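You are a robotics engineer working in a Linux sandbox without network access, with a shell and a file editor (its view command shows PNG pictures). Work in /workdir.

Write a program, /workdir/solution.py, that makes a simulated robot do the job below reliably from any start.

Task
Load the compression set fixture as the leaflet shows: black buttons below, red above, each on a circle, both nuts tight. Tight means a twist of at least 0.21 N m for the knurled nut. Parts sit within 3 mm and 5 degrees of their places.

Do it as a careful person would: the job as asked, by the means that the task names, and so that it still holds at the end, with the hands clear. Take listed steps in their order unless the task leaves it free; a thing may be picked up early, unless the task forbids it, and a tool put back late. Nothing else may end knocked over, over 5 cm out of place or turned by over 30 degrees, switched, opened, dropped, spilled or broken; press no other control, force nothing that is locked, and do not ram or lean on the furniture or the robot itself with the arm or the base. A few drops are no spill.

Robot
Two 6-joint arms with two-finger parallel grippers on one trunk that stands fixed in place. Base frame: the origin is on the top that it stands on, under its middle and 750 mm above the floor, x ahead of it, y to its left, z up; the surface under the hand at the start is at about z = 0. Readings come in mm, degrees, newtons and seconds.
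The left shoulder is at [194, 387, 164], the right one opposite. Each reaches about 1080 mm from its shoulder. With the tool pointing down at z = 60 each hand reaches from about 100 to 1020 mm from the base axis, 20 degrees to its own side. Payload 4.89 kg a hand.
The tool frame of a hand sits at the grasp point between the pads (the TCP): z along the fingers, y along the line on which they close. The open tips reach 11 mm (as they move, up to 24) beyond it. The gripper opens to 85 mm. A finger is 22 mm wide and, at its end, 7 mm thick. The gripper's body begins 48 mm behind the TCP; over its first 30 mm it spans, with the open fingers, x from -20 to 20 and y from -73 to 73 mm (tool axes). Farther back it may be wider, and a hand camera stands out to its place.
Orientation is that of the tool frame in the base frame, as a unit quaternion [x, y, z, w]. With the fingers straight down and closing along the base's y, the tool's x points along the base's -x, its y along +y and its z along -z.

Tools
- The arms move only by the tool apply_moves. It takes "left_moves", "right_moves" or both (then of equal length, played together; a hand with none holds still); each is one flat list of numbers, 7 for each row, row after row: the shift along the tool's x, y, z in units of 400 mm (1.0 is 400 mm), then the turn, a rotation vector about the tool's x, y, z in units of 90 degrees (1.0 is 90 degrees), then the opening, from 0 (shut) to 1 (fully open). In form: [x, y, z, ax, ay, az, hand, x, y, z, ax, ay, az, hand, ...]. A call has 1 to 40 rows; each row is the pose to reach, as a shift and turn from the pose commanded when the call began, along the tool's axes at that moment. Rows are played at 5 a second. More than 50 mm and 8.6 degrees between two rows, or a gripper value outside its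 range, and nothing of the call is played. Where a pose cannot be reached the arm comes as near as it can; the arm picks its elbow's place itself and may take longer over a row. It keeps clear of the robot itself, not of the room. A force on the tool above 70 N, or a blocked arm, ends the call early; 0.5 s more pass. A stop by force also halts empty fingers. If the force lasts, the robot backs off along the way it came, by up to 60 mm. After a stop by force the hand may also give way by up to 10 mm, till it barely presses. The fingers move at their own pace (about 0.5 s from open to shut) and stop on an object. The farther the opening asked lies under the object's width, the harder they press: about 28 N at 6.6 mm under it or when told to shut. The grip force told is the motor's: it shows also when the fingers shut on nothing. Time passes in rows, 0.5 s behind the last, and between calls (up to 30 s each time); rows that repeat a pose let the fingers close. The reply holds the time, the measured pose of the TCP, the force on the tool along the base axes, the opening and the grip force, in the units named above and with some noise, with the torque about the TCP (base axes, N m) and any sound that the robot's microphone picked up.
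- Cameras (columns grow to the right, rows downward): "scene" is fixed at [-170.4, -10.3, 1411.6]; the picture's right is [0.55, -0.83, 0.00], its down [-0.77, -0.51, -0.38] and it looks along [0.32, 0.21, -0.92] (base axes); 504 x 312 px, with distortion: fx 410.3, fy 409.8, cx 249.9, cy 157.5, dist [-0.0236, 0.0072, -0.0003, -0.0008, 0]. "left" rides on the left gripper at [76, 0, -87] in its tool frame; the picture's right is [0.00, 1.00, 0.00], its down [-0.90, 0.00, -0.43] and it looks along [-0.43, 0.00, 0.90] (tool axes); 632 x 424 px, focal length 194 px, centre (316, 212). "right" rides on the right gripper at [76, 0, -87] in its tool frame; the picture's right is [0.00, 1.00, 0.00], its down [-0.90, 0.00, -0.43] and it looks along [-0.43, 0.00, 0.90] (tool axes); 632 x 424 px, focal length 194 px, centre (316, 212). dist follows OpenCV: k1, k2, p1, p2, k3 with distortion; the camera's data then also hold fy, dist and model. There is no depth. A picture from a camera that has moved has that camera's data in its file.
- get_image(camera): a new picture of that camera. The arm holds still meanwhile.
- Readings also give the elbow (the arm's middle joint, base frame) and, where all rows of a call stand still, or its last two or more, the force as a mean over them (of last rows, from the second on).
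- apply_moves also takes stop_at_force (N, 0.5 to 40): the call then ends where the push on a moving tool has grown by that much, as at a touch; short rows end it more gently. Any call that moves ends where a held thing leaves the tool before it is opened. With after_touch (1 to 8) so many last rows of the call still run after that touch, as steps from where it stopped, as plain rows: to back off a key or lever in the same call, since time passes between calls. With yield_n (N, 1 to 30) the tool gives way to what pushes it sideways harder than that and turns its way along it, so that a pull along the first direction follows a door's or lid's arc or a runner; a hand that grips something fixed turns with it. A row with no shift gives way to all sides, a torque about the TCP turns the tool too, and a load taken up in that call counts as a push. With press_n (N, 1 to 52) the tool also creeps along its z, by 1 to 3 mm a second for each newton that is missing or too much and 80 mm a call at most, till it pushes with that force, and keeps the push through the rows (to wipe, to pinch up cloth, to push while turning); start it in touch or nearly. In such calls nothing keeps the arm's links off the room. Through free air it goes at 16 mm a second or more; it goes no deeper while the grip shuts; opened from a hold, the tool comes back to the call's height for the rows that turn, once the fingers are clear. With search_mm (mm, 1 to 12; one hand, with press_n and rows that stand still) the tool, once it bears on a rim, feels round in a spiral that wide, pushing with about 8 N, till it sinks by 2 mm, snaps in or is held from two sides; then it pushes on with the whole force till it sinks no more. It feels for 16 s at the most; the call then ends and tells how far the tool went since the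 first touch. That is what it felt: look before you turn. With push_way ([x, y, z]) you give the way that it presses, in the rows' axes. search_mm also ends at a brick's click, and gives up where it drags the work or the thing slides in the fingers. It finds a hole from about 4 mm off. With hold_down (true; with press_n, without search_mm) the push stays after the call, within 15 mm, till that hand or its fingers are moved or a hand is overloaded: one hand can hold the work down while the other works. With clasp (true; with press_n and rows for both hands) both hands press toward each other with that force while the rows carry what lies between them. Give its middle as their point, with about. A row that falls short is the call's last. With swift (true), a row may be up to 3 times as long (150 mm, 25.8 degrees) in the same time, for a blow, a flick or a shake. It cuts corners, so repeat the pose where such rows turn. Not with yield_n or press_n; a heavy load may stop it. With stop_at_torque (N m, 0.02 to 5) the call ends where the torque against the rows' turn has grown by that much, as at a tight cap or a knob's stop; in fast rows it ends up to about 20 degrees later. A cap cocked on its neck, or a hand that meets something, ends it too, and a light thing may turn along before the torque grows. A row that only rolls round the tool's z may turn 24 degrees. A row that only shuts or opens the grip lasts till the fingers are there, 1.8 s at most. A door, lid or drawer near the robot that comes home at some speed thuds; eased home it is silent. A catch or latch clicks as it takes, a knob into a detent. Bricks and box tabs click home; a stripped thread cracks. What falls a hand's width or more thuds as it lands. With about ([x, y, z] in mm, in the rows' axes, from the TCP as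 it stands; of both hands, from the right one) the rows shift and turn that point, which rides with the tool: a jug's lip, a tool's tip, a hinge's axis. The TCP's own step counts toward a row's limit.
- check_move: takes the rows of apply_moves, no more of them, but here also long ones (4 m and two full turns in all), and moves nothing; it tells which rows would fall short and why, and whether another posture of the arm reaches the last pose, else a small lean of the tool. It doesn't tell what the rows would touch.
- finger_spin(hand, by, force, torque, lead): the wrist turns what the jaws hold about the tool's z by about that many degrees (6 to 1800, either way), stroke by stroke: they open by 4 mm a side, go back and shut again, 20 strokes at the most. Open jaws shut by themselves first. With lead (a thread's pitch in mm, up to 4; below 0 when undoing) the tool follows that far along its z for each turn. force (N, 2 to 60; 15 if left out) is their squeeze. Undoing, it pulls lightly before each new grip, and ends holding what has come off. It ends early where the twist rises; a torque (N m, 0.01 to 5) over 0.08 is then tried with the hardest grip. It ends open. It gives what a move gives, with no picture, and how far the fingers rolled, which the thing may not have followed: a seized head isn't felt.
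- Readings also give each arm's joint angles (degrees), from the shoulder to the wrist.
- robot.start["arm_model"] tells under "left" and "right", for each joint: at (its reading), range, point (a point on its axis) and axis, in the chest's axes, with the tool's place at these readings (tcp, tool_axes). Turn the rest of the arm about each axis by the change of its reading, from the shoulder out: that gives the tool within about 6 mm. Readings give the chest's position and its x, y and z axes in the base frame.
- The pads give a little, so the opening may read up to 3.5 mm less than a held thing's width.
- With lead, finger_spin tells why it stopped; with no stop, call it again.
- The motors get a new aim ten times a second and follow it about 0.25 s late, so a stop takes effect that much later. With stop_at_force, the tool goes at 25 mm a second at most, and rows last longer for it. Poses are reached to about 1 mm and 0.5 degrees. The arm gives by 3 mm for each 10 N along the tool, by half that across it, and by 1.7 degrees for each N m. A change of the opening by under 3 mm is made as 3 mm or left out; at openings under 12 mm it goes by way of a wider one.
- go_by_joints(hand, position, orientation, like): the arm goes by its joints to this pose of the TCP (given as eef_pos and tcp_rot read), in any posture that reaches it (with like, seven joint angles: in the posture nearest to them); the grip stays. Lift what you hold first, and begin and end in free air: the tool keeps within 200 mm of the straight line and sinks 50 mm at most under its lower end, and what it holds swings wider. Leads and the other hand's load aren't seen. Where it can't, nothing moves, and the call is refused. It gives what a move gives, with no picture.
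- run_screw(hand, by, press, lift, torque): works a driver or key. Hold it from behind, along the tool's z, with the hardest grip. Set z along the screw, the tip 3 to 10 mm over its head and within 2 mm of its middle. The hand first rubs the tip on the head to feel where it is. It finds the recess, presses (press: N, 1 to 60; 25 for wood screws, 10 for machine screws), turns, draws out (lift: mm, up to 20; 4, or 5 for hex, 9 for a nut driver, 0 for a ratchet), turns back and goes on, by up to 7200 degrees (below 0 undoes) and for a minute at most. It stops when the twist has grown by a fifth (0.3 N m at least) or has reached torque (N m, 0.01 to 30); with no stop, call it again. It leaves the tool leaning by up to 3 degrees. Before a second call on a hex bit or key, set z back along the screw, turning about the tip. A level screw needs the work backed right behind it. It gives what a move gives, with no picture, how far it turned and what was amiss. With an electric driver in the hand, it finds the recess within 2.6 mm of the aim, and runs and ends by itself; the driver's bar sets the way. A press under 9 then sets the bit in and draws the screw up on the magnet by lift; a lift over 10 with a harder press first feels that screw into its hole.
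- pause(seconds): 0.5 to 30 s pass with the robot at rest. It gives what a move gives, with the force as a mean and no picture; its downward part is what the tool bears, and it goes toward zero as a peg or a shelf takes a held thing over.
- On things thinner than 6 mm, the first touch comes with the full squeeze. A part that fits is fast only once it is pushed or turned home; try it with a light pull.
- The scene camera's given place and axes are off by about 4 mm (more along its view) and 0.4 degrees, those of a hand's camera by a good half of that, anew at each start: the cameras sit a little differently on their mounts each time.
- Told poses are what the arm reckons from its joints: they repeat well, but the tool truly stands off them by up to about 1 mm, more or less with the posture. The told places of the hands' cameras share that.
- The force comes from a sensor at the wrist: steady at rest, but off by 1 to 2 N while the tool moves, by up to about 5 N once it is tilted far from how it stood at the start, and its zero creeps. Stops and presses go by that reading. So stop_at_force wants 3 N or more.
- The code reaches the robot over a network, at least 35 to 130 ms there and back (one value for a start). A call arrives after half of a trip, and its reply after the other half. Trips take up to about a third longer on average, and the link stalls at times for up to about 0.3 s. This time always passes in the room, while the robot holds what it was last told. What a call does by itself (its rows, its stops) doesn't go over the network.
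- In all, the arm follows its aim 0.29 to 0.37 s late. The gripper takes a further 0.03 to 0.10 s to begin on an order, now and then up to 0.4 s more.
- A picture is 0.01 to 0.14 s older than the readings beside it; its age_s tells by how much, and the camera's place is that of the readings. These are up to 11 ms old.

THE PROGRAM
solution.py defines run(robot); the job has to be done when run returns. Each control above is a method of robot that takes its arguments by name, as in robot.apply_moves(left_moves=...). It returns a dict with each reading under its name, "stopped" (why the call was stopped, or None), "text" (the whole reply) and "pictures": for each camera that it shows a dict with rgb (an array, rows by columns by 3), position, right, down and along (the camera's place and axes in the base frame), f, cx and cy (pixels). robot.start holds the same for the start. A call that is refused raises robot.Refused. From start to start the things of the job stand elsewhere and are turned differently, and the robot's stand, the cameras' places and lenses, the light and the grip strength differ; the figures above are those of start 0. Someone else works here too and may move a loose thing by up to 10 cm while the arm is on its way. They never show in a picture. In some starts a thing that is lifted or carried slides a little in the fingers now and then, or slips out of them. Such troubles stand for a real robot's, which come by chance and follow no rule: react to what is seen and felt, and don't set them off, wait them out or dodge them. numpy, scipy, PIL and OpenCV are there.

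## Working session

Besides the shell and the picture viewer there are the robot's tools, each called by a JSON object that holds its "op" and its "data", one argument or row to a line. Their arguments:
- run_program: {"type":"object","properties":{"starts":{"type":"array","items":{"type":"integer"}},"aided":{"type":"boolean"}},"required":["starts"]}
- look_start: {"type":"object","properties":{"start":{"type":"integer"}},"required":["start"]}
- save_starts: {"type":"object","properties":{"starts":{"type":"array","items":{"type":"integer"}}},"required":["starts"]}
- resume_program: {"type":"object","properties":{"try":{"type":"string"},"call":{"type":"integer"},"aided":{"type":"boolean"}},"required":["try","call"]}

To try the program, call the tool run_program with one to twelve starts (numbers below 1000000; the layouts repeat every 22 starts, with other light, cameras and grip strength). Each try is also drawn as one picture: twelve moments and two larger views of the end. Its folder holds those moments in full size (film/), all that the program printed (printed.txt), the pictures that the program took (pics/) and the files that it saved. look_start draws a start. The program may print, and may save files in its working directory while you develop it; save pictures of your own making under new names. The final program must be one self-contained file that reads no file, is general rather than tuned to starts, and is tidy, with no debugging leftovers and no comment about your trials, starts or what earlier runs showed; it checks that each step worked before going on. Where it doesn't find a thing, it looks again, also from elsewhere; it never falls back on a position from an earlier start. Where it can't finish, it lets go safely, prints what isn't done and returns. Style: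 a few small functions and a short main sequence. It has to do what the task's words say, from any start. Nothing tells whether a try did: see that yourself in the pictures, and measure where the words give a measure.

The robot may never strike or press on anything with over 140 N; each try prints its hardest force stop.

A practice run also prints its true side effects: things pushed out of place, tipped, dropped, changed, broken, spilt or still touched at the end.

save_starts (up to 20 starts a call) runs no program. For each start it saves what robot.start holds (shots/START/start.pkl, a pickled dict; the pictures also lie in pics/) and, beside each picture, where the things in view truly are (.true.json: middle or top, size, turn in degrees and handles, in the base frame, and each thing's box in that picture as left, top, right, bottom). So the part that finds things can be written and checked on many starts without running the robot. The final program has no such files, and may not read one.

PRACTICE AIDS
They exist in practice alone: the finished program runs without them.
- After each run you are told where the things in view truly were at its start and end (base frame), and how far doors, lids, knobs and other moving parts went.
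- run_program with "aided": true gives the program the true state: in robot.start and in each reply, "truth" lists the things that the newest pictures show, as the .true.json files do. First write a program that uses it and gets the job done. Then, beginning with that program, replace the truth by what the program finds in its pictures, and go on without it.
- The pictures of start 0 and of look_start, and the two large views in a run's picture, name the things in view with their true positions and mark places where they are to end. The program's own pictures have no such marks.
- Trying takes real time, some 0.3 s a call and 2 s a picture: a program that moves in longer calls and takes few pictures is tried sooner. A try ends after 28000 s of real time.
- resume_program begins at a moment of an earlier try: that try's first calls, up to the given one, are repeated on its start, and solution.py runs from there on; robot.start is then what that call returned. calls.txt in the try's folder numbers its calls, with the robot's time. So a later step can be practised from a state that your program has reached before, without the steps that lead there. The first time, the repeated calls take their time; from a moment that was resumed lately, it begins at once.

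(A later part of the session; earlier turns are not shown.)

View /workdir/runs/040_start12/film.png

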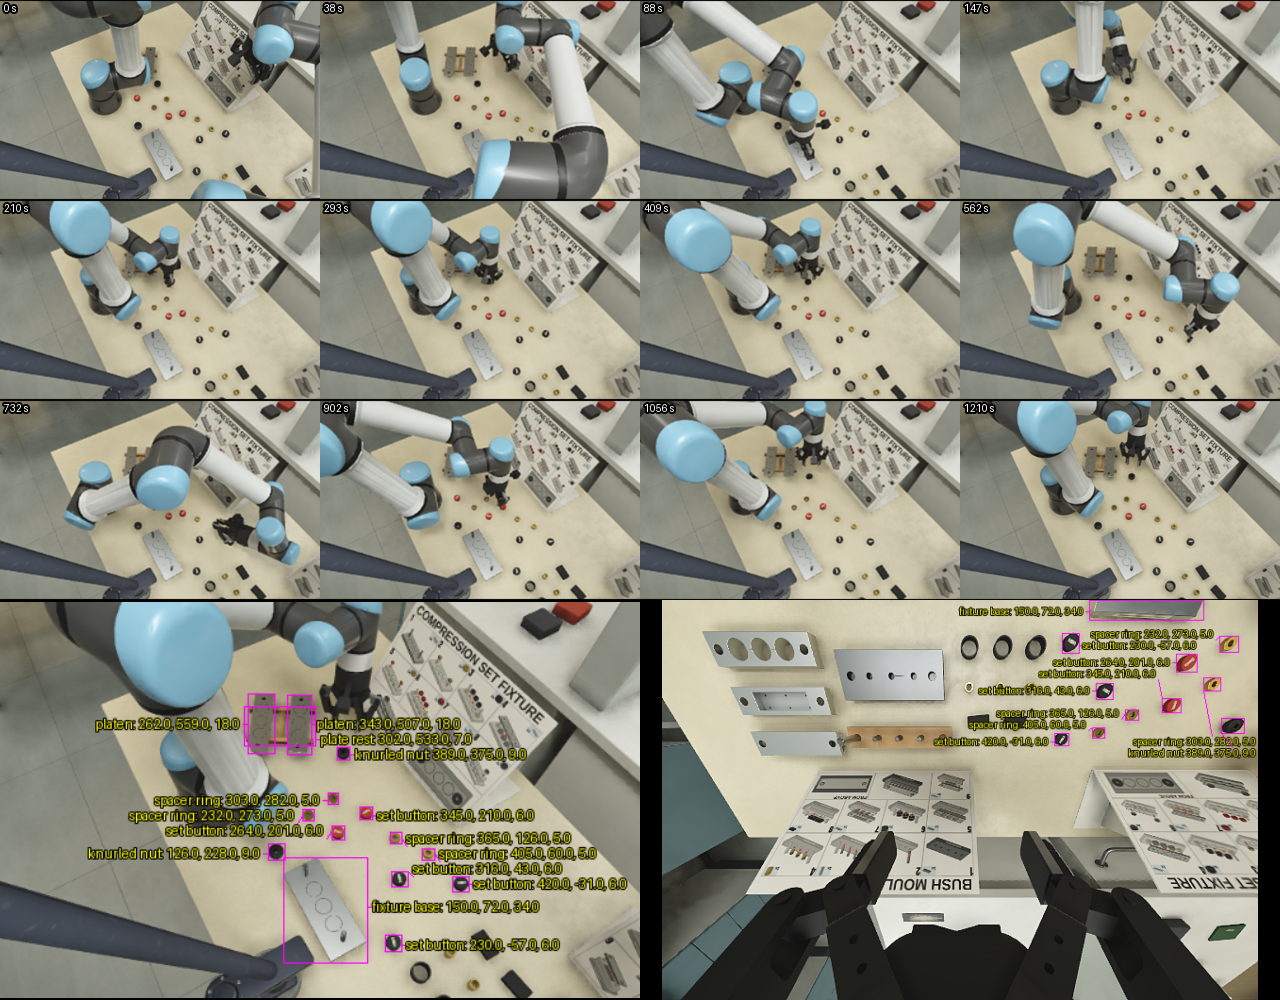

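```bash
cd /workdir && wc -l src/*.py && cat build.sh ed.py
```

```text
  383 src/a_vision.py
  141 src/b_motion.py
  101 src/c_arm.py
  791 src/d_job.py
   82 src/z_dev.py
 1498 total
#!/bin/sh
# ./build.sh dev  -> with logging harness;  ./build.sh -> final
cd /workdir; cat src/a_vision.py src/b_motion.py src/c_arm.py src/d_job.py > core.py
cp core.py solution.py; [ "$1" = dev ] && cat src/z_dev.py >> solution.py
python3 -c "import solution" && wc -l solution.py
A,B,C,D,Z=['src/'+n+'.py' for n in('a_vision','b_motion','c_arm','d_job','z_dev')]
def sub(f,a,b):
    s=open(f).read(); assert s.count(a)==1,(f,a,s.count(a)); open(f,'w').write(s.replace(a,b))
def fn(f,name,new):
    """replace a top-level function"""
    import re
    s=open(f).read(); m=re.search(r'^def %s\(.*?\n(?=\n\n\S|\Z)'%name,s,re.S|re.M); assert m,name
    open(f,'w').write(s[:m.start()]+new.strip('\n')+'\n'+s[m.end():])
```

```bash
cd /workdir && cat src/a_vision.py
```

```text
"""Loads the compression set fixture: rings, black buttons, platen, rings, red buttons, platen, nuts.

Lengths are in mm and angles in degrees, in the base frame unless a comment says otherwise.
"""
from collections import Counter
from contextlib import suppress
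from dataclasses import dataclass, replace
from functools import cache, partial
from itertools import chain, combinations, islice, product

import cv2
import numpy as np
from scipy import ndimage
from scipy.spatial.transform import Rotation

# ---------------------------------------------------------------- the kit

# Tubes and shells belong to the neighbouring kit; they are known so as not to pass for rings and nuts.
WIDTH = {"ring": 24.0, "black": 29.0, "red": 29.0, "nut": 32.0, "platen": 50.0, "base": 80.0,
         "stud": 10.0, "rest": 96.0, "tube": 19.0, "shell": 36.0}
HEIGHT = {"ring": 9.4, "black": 12.5, "red": 12.5, "nut": 18.0, "platen": 8.0, "base": 17.0,
          "stud": 68.0, "rest": 14.0, "tube": 24.0, "shell": 24.0}
LENGTH = {"platen": 188.0, "base": 200.0, "rest": 112.0}
BUTTONS = ("black", "red")
UPRIGHT, ON_EDGE, TURNED_OVER = 0, 90, 180
KNURL = (6.0, 17.0)  # from where to where a nut has its full width
CIRCLES, CIRCLE_RADIUS = (-40.0, 0.0, 40.0), 16.15
STUDS, PITCH = (-76.0, 76.0), 1.5
LEAFLET_WIDTH, LEAFLET_DEPTH, LEAFLET_HEIGHT, LEAFLET_SLOPE = 420.0, 193.0, 265.0, 63.0
UP = np.array([0.0, 0.0, 1.0])


@dataclass(eq=False)
class Thing:
    """A part, given by the middle of its underside; a leaflet, by the middle of its front edge."""
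    kind: str
    foot: np.ndarray
    yaw: float = 0.0
    score: float = 1.0
    tilt: int = UPRIGHT  # on its edge, a round part has its axis along yaw

    @property
    def height(self):
        return (WIDTH if self.tilt == ON_EDGE else HEIGHT)[self.kind]

    @property
    def top(self):
        return self.foot + self.height * UP

    @property
    def oblong(self):
        return self.kind in LENGTH or self.tilt == ON_EDGE

    def moved(self, shift):
        return replace(self, foot=self.foot + shift)


def direction(yaw):
    a = np.radians(yaw)
    return np.stack([np.cos(a), np.sin(a), 0 * a], -1)


def bearing(v):
    return np.degrees(np.arctan2(v[..., 1], v[..., 0]))


def wrap(angle, period=360):
    return (angle + period / 2) % period - period / 2


def flat(v):
    return np.hypot(v[..., 0], v[..., 1])


def turn(rotvec):
    return Rotation.from_rotvec(rotvec, degrees=True).as_matrix()


def outside(*gaps):
    """Distance to a body, from the gaps to its faces."""
    return np.linalg.norm(np.maximum(gaps, 0), axis=0) + np.minimum(np.max(gaps, 0), 0)


# ---------------------------------------------------------------- pictures

class View:
    """A hand camera's picture; mount is the camera's correction (shift, turn) in its own axes.

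    The camera's place is reckoned from the TCP, so that what it sees shares the arm's own error.
    """
    FINGER_ROW, FROM_TCP = 228, np.array([0.0, -31.2, -111.2])

    def __init__(self, picture, tcp, opening, mount):
        self.picture, self.tcp, self.opening = picture, tcp, opening
        self.remount(mount)
        r, g, b = np.moveaxis(picture["rgb"].astype(np.float32) + 12, -1, 0)
        table = [np.median(c[:self.FINGER_ROW]) for c in (r, g, r / g, g / b)]
        self.grey = (r + g + b) / (3 * table[1])
        self.yellow = np.log(g / b / table[3])
        redness = np.log(r / g / table[2])
        dark = np.clip(1.6 * (0.85 - r / table[0]), 0, 1) * np.clip(2 - 5 * np.maximum(redness, self.yellow), 0, 1)
        brass = np.clip(2.2 * self.yellow, 0, 1) * np.clip(2.5 - 6 * redness, 0, 1)
        self.likeness = {"black": dark, "nut": dark, "shell": dark, "ring": brass, "tube": brass,
                         "red": np.clip(1.4 * redness, 0, 1)}

    def remount(self, mount):
        axes = np.column_stack([self.picture[k] for k in ("right", "down", "along")])
        self.eye = self.tcp + axes @ (self.FROM_TCP + mount[:3])
        self.axes = axes @ turn(mount[3:])

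    def pixels(self, points):
        q = (points - self.eye) @ self.axes
        centre = np.array([self.picture["cx"], self.picture["cy"]]) - 0.5
        return q[..., :2] / np.maximum(q[..., 2:], 1) * self.picture["f"] + centre

    def sample(self, image, points):
        uv = self.pixels(points)
        return ndimage.map_coordinates(image, [uv[..., 1], uv[..., 0]], order=1, mode="nearest")

    def shows(self, points):
        """Whether points lie in the part of the picture that the fingers leave free."""
        u, v = np.moveaxis(self.pixels(points), -1, 0)
        side = abs(u - self.picture["cx"])
        free = self.FINGER_ROW + 0.55 * np.maximum(side - 100, 0) + 90 * (side < 0.75 * self.opening - 8)
        return (side < self.picture["cx"] - 2) & (v > 1) & (v < free)

    def grid(self, z, step):
        """A level grid of points under the camera."""
        half = 1.3 * max(self.eye[2] - z, 150)
        span = np.arange(-half, half, step)
        x, y = np.meshgrid(self.eye[0] + span, self.eye[1] + span, indexing="ij")
        return np.stack([x, y, np.full_like(x, z)], -1)

    def pixel_size(self, point):
        return np.linalg.norm(point - self.eye) / self.picture["f"]


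def peaks(score, size, least):
    found = np.argwhere((score == ndimage.maximum_filter(score, size)) & (score > least))
    return sorted(map(tuple, found), key=lambda at: -score[at])


def trace(view, image, points, normals, reach, line=False, axis=UP):
    """Looks along the normals for a falling edge or a dark line.

    Gives each offset, its contrast, and how the offset changes with a shift of its point.
    """
    steps = np.linspace(-reach, reach, 41)
    pitch, pixel = steps[1] - steps[0], view.pixel_size(points.mean(0))
    profile = view.sample(image, points[:, None] + steps[:, None] * normals[:, None])
    sigma = 0.7 * pixel / pitch
    response = ndimage.gaussian_filter1d(profile - profile.mean(1, keepdims=True), sigma,
                                         order=2 if line else 1, mode="nearest")
    response *= sigma ** 2 / profile.mean(1, keepdims=True) if line else -sigma
    best = response[:, 1:-1].argmax(1) + 1
    low, mid, high = (response[np.arange(len(best)), best + k] for k in (-1, 0, 1))
    offset = steps[best] + pitch * np.clip(0.5 * (high - low) / np.maximum(2 * mid - low - high, 1e-9), -1, 1)
    slope = np.cross(np.cross(axis, normals), points - view.eye)
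    return offset, mid, slope / np.sum(slope * normals, 1, keepdims=True)


def robust_solve(rows, values, spread, noise, prior=0.0):
    """Least squares that ignores outliers; the unknowns are expected within spread of prior."""
    x = np.zeros(rows.shape[1])
    stiffness = (noise / np.asarray(spread, float)) ** 2
    for scale in (8, 4, 2, 1, 1, 1):
        weighted = rows.T / (1 + ((rows @ x - values) / (scale * noise)) ** 2) ** 2
        x = np.linalg.solve(weighted @ rows + np.diag(stiffness), weighted @ values + stiffness * prior)
    return x, np.abs(rows @ x - values)


def merge(things, distance):
    """Joins sightings of the same thing: the best one gives the place, and their scores add up."""
    joined = []
    for thing in sorted(things, key=lambda t: -t.score):
        twin = next((t for t in joined if t.kind == thing.kind and flat(t.foot - thing.foot) < distance), None)
        if twin:
            twin.score += thing.score
        else:
            joined.append(thing)
    return [t for t in joined if not any(o.score > t.score and flat(o.foot - t.foot) < distance for o in joined)]


# ---------------------------------------------------------------- round parts

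def fit_round(view, kind, foot):
    """Fits the outline of an upright part near foot; gives None unless it looks like its kind."""
    normals = direction(np.arange(0, 360, 7.5))
    pixel = view.pixel_size(foot)
    radius = WIDTH[kind] / 2 - 0.4 * pixel  # the bright table bleeds over an edge
    low, high = KNURL if kind == "nut" else (0, HEIGHT[kind])
    for reach in (8, 4, 1.5 + 1.5 * pixel):
        points = foot + radius * normals
        points[:, 2] += np.where(np.sum((points - view.eye) * normals, 1) > 0, high, low)
        offset, contrast, _ = trace(view, view.likeness[kind], points, normals, reach)
        seen = (contrast > 0.025) & view.shows(points)
        x, miss = robust_solve(np.c_[normals[:, :2], np.ones(len(normals))][seen], offset[seen], [9, 9, 0.3], 0.5)
        foot = foot + [x[0], x[1], 0]
    support = np.sum(miss < 0.4 + 0.4 * pixel) / len(normals)
    thing = Thing(kind, foot, score=(support - 0.5) / pixel / (1 + x[2] ** 2))
    return judge_face(view, thing) if support > 0.68 and -1.25 < x[2] < 0.6 + 0.25 * pixel else None


def judge_face(view, thing):
    """The part, if it has a broad face as all of them do; buttons carry white lettering unless turned over."""
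    def face(image, radii):
        return view.sample(image, thing.top + np.array(radii)[:, None, None] * direction(np.arange(0, 360, 15)))

    rim = np.array([0.7, 0.8]) * WIDTH[thing.kind] / 2
    lettering = np.percentile(face(view.grey, [2, 4, 6, 8]), 85) - np.median(face(view.grey, rim))
    filled = np.percentile(face(view.likeness[thing.kind], rim), 30) > (0.3 if thing.kind in ("black", "nut") else 0.15)
    if thing.kind in BUTTONS and lettering < 0.15:
        thing.tilt = TURNED_OVER
    if thing.kind == "black" and lettering < 0.3:
        thing.score *= 0.4
    return thing if filled and (thing.kind != "nut" or lettering < 0.3) else None


def blobs(view, kind, z):
    """Points at height z where the picture shows a spot of about the kind's colour and size."""
    step = 2.0
    grid = view.grid(z, step)
    plan, sigma = view.sample(view.likeness[kind], grid), WIDTH[kind] / 3.5 / step
    blob = ndimage.gaussian_filter(plan, sigma) - ndimage.gaussian_filter(plan, 1.6 * sigma)
    return [grid[at] for at in peaks(blob * view.shows(grid), 7, 0.03 if kind == "ring" else 0.08)[:30]]


def find_rounds(view, z=0.0):
    """All buttons, rings and nuts that the picture shows lying flat at height z."""
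    found = [fit_round(view, kind, spot - 7 * UP) for kind in view.likeness for spot in blobs(view, kind, z + 7)]
    return merge([t for t in found if t], 12)


def fit_on_edge(view, kind, middle):
    """A round part on its edge with about that middle; score tells how well its outline matches."""
    window = np.moveaxis(np.mgrid[-34:35, -34:35, 0:1], 0, -1)[:, :, 0]
    plan = view.sample(view.likeness[kind], middle + window).astype(np.float32)
    sight = (middle - view.eye) / np.linalg.norm(middle - view.eye)
    rays, fits = window[8:-8, 8:-8] + np.linspace(-24, 24, 25)[:, None, None, None] * sight, []
    for yaw in range(0, 180, 5):
        along, across, up = np.moveaxis(rays @ turn(yaw * UP), -1, 0)
        miss = outside(abs(along) - HEIGHT[kind] / 2, np.hypot(across, up) - WIDTH[kind] / 2).min(0)
        match = cv2.matchTemplate(plan, np.clip(0.3 - miss / 2, 0, 1).astype(np.float32), cv2.TM_CCOEFF_NORMED)
        shift = np.array(np.unravel_index(match.argmax(), match.shape)) - 8
        fits.append(Thing(kind, np.r_[middle[:2] + shift, 0], yaw, match.max(), ON_EDGE))
    return max(fits, key=lambda fit: fit.score)


def creep(view, button):
    """How far a button between two plates stands from its place, by the dark arc of its near side."""
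    normals = direction(bearing(view.eye - button.foot) + np.arange(-85, 86, 5))
    darkness, shift = -np.log(view.picture["rgb"][..., 1] + 12.0), np.zeros(3)
    for reach in (6, 4, 3):
        points = button.foot + shift + WIDTH[button.kind] / 2 * normals
        offset, _, _ = trace(view, darkness, points, normals, reach)
        shift[:2] += robust_solve(normals[:, :2], offset, [9, 9], 0.5)[0]
    return shift


# ---------------------------------------------------------------- base and platens

def trace_circles(view, middle, axes, reach):
    """Measures the three printed circles against a plate's pose: points, offsets, slopes."""
    normals = np.tile(direction(np.arange(0, 360, 6)), (3, 1)) @ axes.T
    points = middle + np.repeat(CIRCLES, 60)[:, None] * axes[:, 0] + CIRCLE_RADIUS * normals
    offset, contrast, slope = trace(view, view.grey, points, normals, reach, line=True, axis=axes[:, 2])
    seen = contrast > 0.008
    return points[seen], offset[seen], slope[seen]


def rigid_rows(points, slope, pivot):
    return np.c_[slope, np.radians(np.cross(points - pivot, slope))]


def fit_circles(view, middle, axes, lift=0.01, lean=0.001, reaches=(3.5, 2.5, 2.5)):
    """Refines a plate's pose; lift and lean are how freely it may rise and tilt. Also gives the share seen."""
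    for reach in reaches:
        points, offset, slope = trace_circles(view, middle, axes, reach)
        x, miss = robust_solve(rigid_rows(points, slope, middle), offset, [5, 5, lift, lean, lean, 5], 0.3)
        middle, axes = middle + x[:3], turn(x[3:]) @ axes
    return middle, axes, np.sum(miss < 0.45 * view.pixel_size(middle)) / 180


def side_contrast(view, middle, axes, kind):
    """How clearly a plate's two long edges show where they would be for that kind."""
    along = middle + np.linspace(-90, 90, 37)[:, None] * axes[:, 0]
    total = 0
    for side in (-axes[:, 1], axes[:, 1]):
        inner, outer = (along + (WIDTH[kind] / 2 + d) * side for d in (-2, 2))
        total += np.median(sum(abs(view.sample(i, inner) - view.sample(i, outer)) for i in (view.grey, view.yellow)))
    return total


def find_plates(view, z=20.0):
    """The bare base and platens with their tops near height z, by their rows of three circles."""
    grid = view.grid(z, 1.0)
    plan = np.log(view.sample(view.grey, grid))
    lines = np.clip(cv2.morphologyEx(cv2.GaussianBlur(plan, (0, 0), 0.7), cv2.MORPH_BLACKHAT, np.ones((6, 6))), 0, 0.1)
    gap = np.abs(np.hypot(*np.mgrid[-22:23, -22:23]) - CIRCLE_RADIUS)
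    on, off = gap < 1.2, (gap > 3) & (gap < 5.5)
    score = cv2.filter2D(lines, -1, on / on.sum() - off / off.sum()) * view.shows(grid)
    centres = np.array([grid[at] for at in peaks(score, 21, 0.02)[:30]]).reshape(-1, 3)
    found = []
    for i, j in np.argwhere(np.triu(np.abs(flat(centres[:, None] - centres) - 2 * CIRCLES[2]) < 5)):
        middle, axes = (centres[i] + centres[j]) / 2, turn(bearing(centres[j] - centres[i]) * UP)
        middle, axes, support = fit_circles(view, middle, axes, lift=5, lean=2)
        if support > 0.77 and axes[2, 2] > 0.985:  # the platen that is drawn on the leaflet slopes
            kind = max(("base", "platen"), key=lambda k: side_contrast(view, middle, axes, k))
            found.append(Thing(kind, middle - HEIGHT[kind] * UP, bearing(axes[:, 0]), support / view.pixel_size(middle)))
    return merge(found, 25)


def adjust_camera(views, plate):
    """Solves for the camera's mount and a plate's place together, from pictures at several yaws."""
    mount, middle, yaw = np.zeros(6), plate.top, plate.yaw
    for reach in (7, 5, 3, 2.5, 2.5):
        rows, offsets = [], []
        for view in views:
            view.remount(mount)
            points, offset, slope = trace_circles(view, middle, turn(yaw * UP), reach)
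            camera = -rigid_rows(points, slope, view.eye) @ np.kron(np.eye(2), view.axes)
            rows.append(np.c_[camera, rigid_rows(points, slope, middle)[:, [0, 1, 5]]])
            offsets.append(offset)
        x, miss = robust_solve(np.vstack(rows), np.hstack(offsets), [0.7] * 3 + [0.1] * 3 + [9] * 3, 0.3,
                               np.r_[-mount, 0, 0, 0])
        mount, middle, yaw = mount + x[:6], middle + [x[6], x[7], 0], yaw + x[8]
    found = Thing(plate.kind, middle - HEIGHT[plate.kind] * UP, yaw)
    return (mount, found) if np.sum(miss < 0.45) > 90 * len(views) else None


# ---------------------------------------------------------------- the table

TABLE_STEP = 3.0
TABLE = np.stack(np.meshgrid(np.arange(0, 660, TABLE_STEP), np.arange(-600, 900, TABLE_STEP), [0.0],
                             indexing="ij"), -1)[:, :, 0]


def find_leaflets(views):
    """The standing leaflets, by the long straight edge where the yellowish table meets white card."""
    votes, count = 0, 0
    for view in views:
        near, far = TABLE - [7, 0, 0], TABLE + [4, 0, 0]
        paler = view.sample(view.yellow, near) - view.sample(view.yellow, far)
        plain = (view.sample(view.grey, far) > 0.5) & (view.sample(view.yellow, near) < 0.2)
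        shown = view.shows(far) & view.shows(near)
        votes, count = votes + shown * (np.clip(paler / 0.06, -1, 1) * plain - 0.4), count + shown
    edge = (votes / np.maximum(count, 1)).astype(np.float32)
    yaws = np.arange(-20, 20.1, 1.0)
    offsets = np.moveaxis(np.mgrid[-30:31, -75:76, 0:1], 0, -1)[:, :, 0] * TABLE_STEP
    scores = []
    for yaw in yaws:
        line = np.exp(-(offsets @ direction(yaw) / 4) ** 2) * (abs(offsets @ direction(yaw + 90)) < LEAFLET_WIDTH / 2)
        scores.append(cv2.filter2D(edge, -1, line / line.sum(), borderType=cv2.BORDER_CONSTANT))
    best, which = np.max(scores, 0), np.argmax(scores, 0)
    found = merge([Thing("leaflet", TABLE[at], yaws[which[at]], best[at]) for at in peaks(best, 31, 0.17)], 300)
    return [align_sides(views, leaflet) for leaflet in found]


def align_sides(views, leaflet):
    """Shifts a leaflet along its front edge to where its two sloping sides show."""
    across, slope = direction(leaflet.yaw + 90), np.radians(LEAFLET_SLOPE)
    rising = np.cos(slope) * direction(leaflet.yaw) + np.sin(slope) * UP
    shifts, total = np.arange(-60, 60.0), 0
    for side in (-across, across):
        edge = leaflet.foot + LEAFLET_WIDTH / 2 * side + np.arange(5, 280, 8)[:, None] * rising
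        edges = edge + shifts[:, None, None] * across
        for view in views:
            step = abs(view.sample(view.grey, edges + 2 * side) - view.sample(view.grey, edges - 2 * side))
            tint = view.sample(view.yellow, edges + 3 * side) - view.sample(view.yellow, edges - 3 * side)
            total += np.sum((np.minimum(step, 0.08) + np.clip(tint, -0.1, 0.1)) * view.shows(edge), 1)
    return Thing("leaflet", leaflet.foot + shifts[np.argmax(total)] * across, leaflet.yaw, leaflet.score)


def find_clutter(views, parts):
    """For each cell of the table, the distance to the nearest thing on it that is not one of parts."""
    least = np.full(TABLE.shape[:2], 2.0)
    for view in views:
        odd = view.sample(np.max(list(view.likeness.values()), 0), TABLE + 6 * UP)
        least = np.where(view.shows(TABLE + 6 * UP) & (flat(TABLE - view.eye) < view.eye[2]), np.minimum(least, odd), least)
    taken = (least > 0.5) & (least < 2)
    for part in parts:
        taken &= flat(TABLE - part.foot) > WIDTH[part.kind] / 2 + 9
    return ndimage.distance_transform_edt(~ndimage.binary_opening(taken, np.ones((2, 2)))) * TABLE_STEP
```

```bash
cd /workdir && cat src/b_motion.py src/c_arm.py
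```

```text
# ---------------------------------------------------------------- the arms' geometry

# A pose is the TCP's x, y, z and the tool's yaw, pitch and roll away from pointing straight down.
DOWN = np.diag([-1.0, 1.0, -1.0])
ARM_FOOT = {"left": np.array([60.0, 420.0, 0.0]), "right": np.array([60.0, -420.0, 0.0])}
INWARD = {"left": -1, "right": 1}
SHOULDER, UPPER_ARM, FOREARM, ARM_OFFSET, WRIST_LINK, WRIST_TO_TCP = 164, 425, 392, 134, 100, 242
LEAST_WRIST_RADIUS, LEAST_SPAN, LONGEST_SPAN = 211, 160, 811
FULLY_OPEN, JAW_PLAY, SQUEEZE, PAD_HALF_WIDTH, FINGER_THICKNESS = 85.0, 11.0, 8.0, 11.0, 7.0


def tool_axes(poses):
    return Rotation.from_euler("ZYX", poses[..., 3:], degrees=True).as_matrix() @ DOWN


def shifted(pose, shift):
    return np.r_[pose[:3] + shift, pose[3:]]


def backed_off(pose, distance):
    return shifted(pose, -distance * tool_axes(pose)[:, 2])


def fingertip(opening):
    """How far the fingers reach beyond the TCP; they swing on links 57 mm long."""
    return np.sqrt(57.15 ** 2 - (opening / 2 - 5.9) ** 2) - 32.95


def tip_corner(pose):
    """The lowest corner of the shut fingertips."""
    axes = tool_axes(pose)
    return pose[:3] + axes @ np.r_[-np.sign(axes[2, :2]) * [PAD_HALF_WIDTH, FINGER_THICKNESS], fingertip(0)]


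def on_tips(point, pose):
    """The pose, turned nearly as the given one, at which the shut fingers stand on the point by one corner."""
    pose = np.r_[point, pose[3:] + [0, 2, 2]]
    middle = point + fingertip(0) * tool_axes(pose)[:, 2]
    return shifted(pose, point - np.r_[middle[:2], tip_corner(pose)[2]])


def posture(hand, poses):
    """For rows of poses: spheres along the arm, its heading, its wrist's roll and its slack in reach."""
    axes = tool_axes(poses)
    wrist = poses[:, :3] - WRIST_TO_TCP * axes[:, :, 2]
    out = wrist - ARM_FOOT[hand]
    heading = bearing(out) - INWARD[hand] * np.degrees(np.arcsin(np.minimum(ARM_OFFSET / flat(out), 1)))
    ahead, left = direction(heading), direction(heading + 90)
    link = np.cross(axes[:, :, 2], left)
    link /= np.linalg.norm(link, axis=1, keepdims=True)
    roll = np.degrees(np.arctan2(np.sum(link * axes[:, :, 1], 1), -np.sum(link * axes[:, :, 0], 1)))
    aside, root = INWARD[hand] * ARM_OFFSET * left, ARM_FOOT[hand] + SHOULDER * UP
    knuckle = wrist - WRIST_LINK * link - aside
    span = np.linalg.norm(knuckle - root, axis=1)
    rise = np.arctan2(knuckle[:, 2] - SHOULDER, np.sum((knuckle - root) * ahead, 1)) + np.arccos(
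        np.clip((UPPER_ARM ** 2 + span ** 2 - FOREARM ** 2) / (2 * UPPER_ARM * span), -1, 1))
    elbow = root + UPPER_ARM * (np.cos(rise)[:, None] * ahead + np.sin(rise)[:, None] * UP)
    links = [(root + aside, elbow + aside, 62, 7), (root + aside, root + aside, 88, 1),
             (elbow, knuckle, 50, 8), (knuckle + aside, wrist, 55, 3)]
    spheres = np.concatenate([np.insert(np.linspace(a, b, n, axis=1), 3, r, 2) for a, b, r, n in links], 1)
    return spheres, heading, -roll, np.min([flat(out) - LEAST_WRIST_RADIUS, span - LEAST_SPAN, LONGEST_SPAN - span], 0)


def unwound(hand, pose):
    """The same pose with the yaw that the wrist's limited roll gives it."""
    _, heading, roll, _ = posture(hand, pose[None])
    return np.r_[pose[:3], heading + roll + wrap(pose[3] - heading - roll), pose[4:]]


def pose_of(hand, position, axes):
    return unwound(hand, np.r_[position, Rotation.from_matrix(axes @ DOWN).as_euler("ZYX", degrees=True)])


def hand_spheres(opening):
    """The gripper and its camera as rows of x, y, z and radius, in the tool frame."""
    tip, half = fingertip(opening), opening / 2
    finger = [(x, half + 4, tip - z, 4) for x in (-7, 0, 7) for z in (4, 12, 20, 28)]
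    finger += [(0, half + 14, tip - 42, 15), (0, half / 2 + 30, -48, 18), (0, half / 5 + 45, -66, 21), (0, 15, -70, 22)]
    body = [(0, 0, -100, 42), (0, 0, -140, 45), (0, 0, -190, 45), (45, 0, -120, 28), (80, 0, -95, 32)]
    return np.vstack([finger, np.array(finger) * [1, -1, 1, 1], body])


def carried(poses, spheres):
    """Spheres of the tool frame at each of the poses."""
    centres = poses[:, None, :3] + spheres[:, :3] @ np.swapaxes(tool_axes(poses), 1, 2)
    return np.concatenate([centres, np.broadcast_to(spheres[:, 3:], centres.shape[:2] + (1,))], 2)


def straight(start, goal, step=42.0):
    change = goal - start
    count = np.ceil(max(np.linalg.norm(change[:3]) / step, np.linalg.norm(change[3:]) / 7, 1))
    return np.linspace(start, goal, int(count) + 1)[1:]


def screwing(pose, axis, angle, step=8.4):
    """A path from the pose on that turns clockwise about an upright axis and follows a nut down its stud."""
    return np.array([np.r_[axis + turn(-by * UP) @ (pose[:3] - axis) - PITCH * by / 360 * UP, pose[3] - by, pose[4:]]
                     for by in np.linspace(0, angle, int(np.ceil(abs(angle) / step)) + 1)])


def with_margin(stops):
    """The same poses a few mm aside, on each side in turn."""
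    return [np.array([shifted(stop, 5 * direction(side)) for stop in stops]) for side in range(0, 360, 90)]


def arc(hand, start, goal):
    """A path that bends round the arm's own foot."""
    def polar(pose):
        return np.r_[bearing(pose[:3] - ARM_FOOT[hand]), flat(pose[:3] - ARM_FOOT[hand]), pose[2:]]

    a, b = polar(start), polar(goal)
    length = np.linalg.norm((b - a)[:3] * [np.radians(max(a[1], b[1])), 1, 1])
    steps = np.linspace(a, b, int(np.ceil(max(length / 42, np.linalg.norm((b - a)[3:]) / 7, 1))) + 1)[1:]
    return np.c_[(ARM_FOOT[hand] + steps[:, 1:2] * direction(steps[:, 0]))[:, :2], steps[:, 2:]]


# ---------------------------------------------------------------- obstacles

def distance_to(thing, points):
    along, across, up = np.moveaxis((points - thing.foot) @ turn(thing.yaw * UP), -1, 0)
    if thing.kind == "leaflet":
        sin, cos = np.sin(np.radians(LEAFLET_SLOPE)), np.cos(np.radians(LEAFLET_SLOPE))
        slope = np.max([up * cos - along * sin, along - LEAFLET_DEPTH, up - LEAFLET_HEIGHT], 0)
        return outside(slope, abs(across) - LEAFLET_WIDTH / 2) - 8
    if thing.kind in LENGTH:
        return outside(abs(along) - LENGTH[thing.kind] / 2, abs(across) - WIDTH[thing.kind] / 2, up - thing.height)
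    return outside(np.hypot(along, across) - WIDTH[thing.kind] / 2, up - thing.height)


def from_nearer_foot(thing):
    return min((thing.foot - foot for foot in ARM_FOOT.values()), key=flat)


def distance_to_trunk(points):
    """Distance to the arms' feet and the camera pole; close by, the robot's own check has the last word."""
    x, y, z = np.moveaxis(points, -1, 0)
    feet = np.hypot(x - 60, abs(y) - 420)
    return np.min([outside(feet - 87, z - 100), outside(feet - 72, z - 235),
                   outside(x - 66, -60 - x, abs(y) - 26, z - 78), np.hypot(x + 0.2 * z + 5, y) - 25], 0)


# ---------------------------------------------------------------- moving an arm

class Trouble(Exception):
    """A step that did not work."""


class Arm:
    """One arm with its latest readings, its camera and what it holds."""

    def __init__(self, robot, hand):
        self.robot, self.hand = robot, hand
        self.opening, self.mount, self.parked = FULLY_OPEN, np.zeros(6), False
        self.held = self.held_foot = self.held_axes = None
        self.read(robot.start)

    def read(self, reply):
        self.axes = Rotation.from_quat(reply[f"{self.hand}_tcp_rot"]).as_matrix()
        self.pose = pose_of(self.hand, reply[f"{self.hand}_eef_pos"], self.axes)
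        self.gap, self.force, self.torque = (reply[f"{self.hand}_{key}"] for key in ("opening", "contact_force", "ft_torque"))
        return reply

    def twist_about(self, point):
        """The torque on the hand about the upright through the point, in N m."""
        return self.torque[2] + np.cross(self.pose[:3] - point, self.force)[2] / 1000

    def rows(self, path, openings=None):
        turns = Rotation.from_matrix(self.axes.T @ tool_axes(path)).as_rotvec(degrees=True)
        for before, this in zip(turns, turns[1:]):
            if np.linalg.norm(this - before) > 180:
                this -= 360 * this / np.linalg.norm(this)
        shifts = (path[:, :3] - self.pose[:3]) @ self.axes
        rows = np.c_[shifts / 400, turns / 90, np.broadcast_to(openings or self.opening, len(path)) / FULLY_OPEN]
        return {f"{self.hand}_moves": rows.ravel().tolist()}

    def move(self, path, openings=None, **options):
        try:
            return self.read(self.robot.apply_moves(**self.rows(path, openings), **options))
        except self.robot.Refused as refusal:
            raise Trouble("the arm is not where it should be") from refusal

    def play(self, path, rest=2, **options):
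        """Follows the path and rests at its end; tells whether it was stopped on the way."""
        path = np.vstack([path] + [path[-1]] * rest)
        for piece in np.array_split(path, -(-len(path) // 24)):
            stopped = self.move(piece, **options)["stopped"]
            if self.held and not -3.5 < self.gap - WIDTH[self.held.kind] < 2:
                kind, self.held = self.held.kind, None
                raise Trouble(f"a {kind} did not stay in the hand")
            if stopped:
                return True
        return False

    def go(self, goal, step=42.0, **options):
        return self.play(straight(self.pose, goal, step), **options)

    def can_follow(self, path, onward=()):
        """Asks the robot whether it reaches every pose without meeting itself."""
        some = path[np.unique(np.linspace(0, len(path) - 1, 28).round().astype(int))]
        try:
            return "fall short" not in self.robot.check_move(**self.rows(np.vstack([some, *onward])))["text"]
        except self.robot.Refused:
            return False

    def look(self):
        picture = self.robot.get_image(camera=self.hand)["pictures"][self.hand]
        return View(picture, self.pose[:3], self.gap, self.mount)

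    def set_jaws(self, opening):
        self.opening = opening
        self.play(self.pose[None], rest=3)

    def grip(self, part):
        """Shuts the jaws on the part and notes where in the hand it lies; the jaws centre it."""
        self.held = part
        self.set_jaws(WIDTH[part.kind] - SQUEEZE)
        self.held_foot = (part.foot - self.pose[:3]) @ self.axes * [1, 0, 1]
        self.held_axes = self.axes.T @ turn(part.yaw * UP)

    def foot_of_held(self):
        return self.pose[:3] + self.axes @ self.held_foot

    def release(self):
        self.held = None
        self.set_jaws(min(self.gap + JAW_PLAY, FULLY_OPEN))

    def stroke(self, path):
        """Grips a nut, takes it along the path, lets go and comes back."""
        openings = [self.opening] + [WIDTH["nut"] - SQUEEZE] * len(path) + [self.opening] * (len(path) + 1)
        self.move(np.vstack([path[0], path, path[::-1], path[0]]), openings)
        if self.gap < WIDTH["nut"] + 2:
            raise Trouble("the hand was stopped while it turned a nut")

    def spheres(self):
        if self.held is None:
            return hand_spheres(self.opening)
        length, width = (size.get(self.held.kind, WIDTH[self.held.kind]) for size in (LENGTH, WIDTH))
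        body = np.stack(np.meshgrid(np.linspace(4 - length / 2, length / 2 - 4, int(length // 12)),
                                    [4 - width / 2, 0, width / 2 - 4], [4]), -1).reshape(-1, 3)
        return np.vstack([hand_spheres(self.gap), np.insert(self.held_foot + body @ self.held_axes.T, 3, 4, 1)])
```

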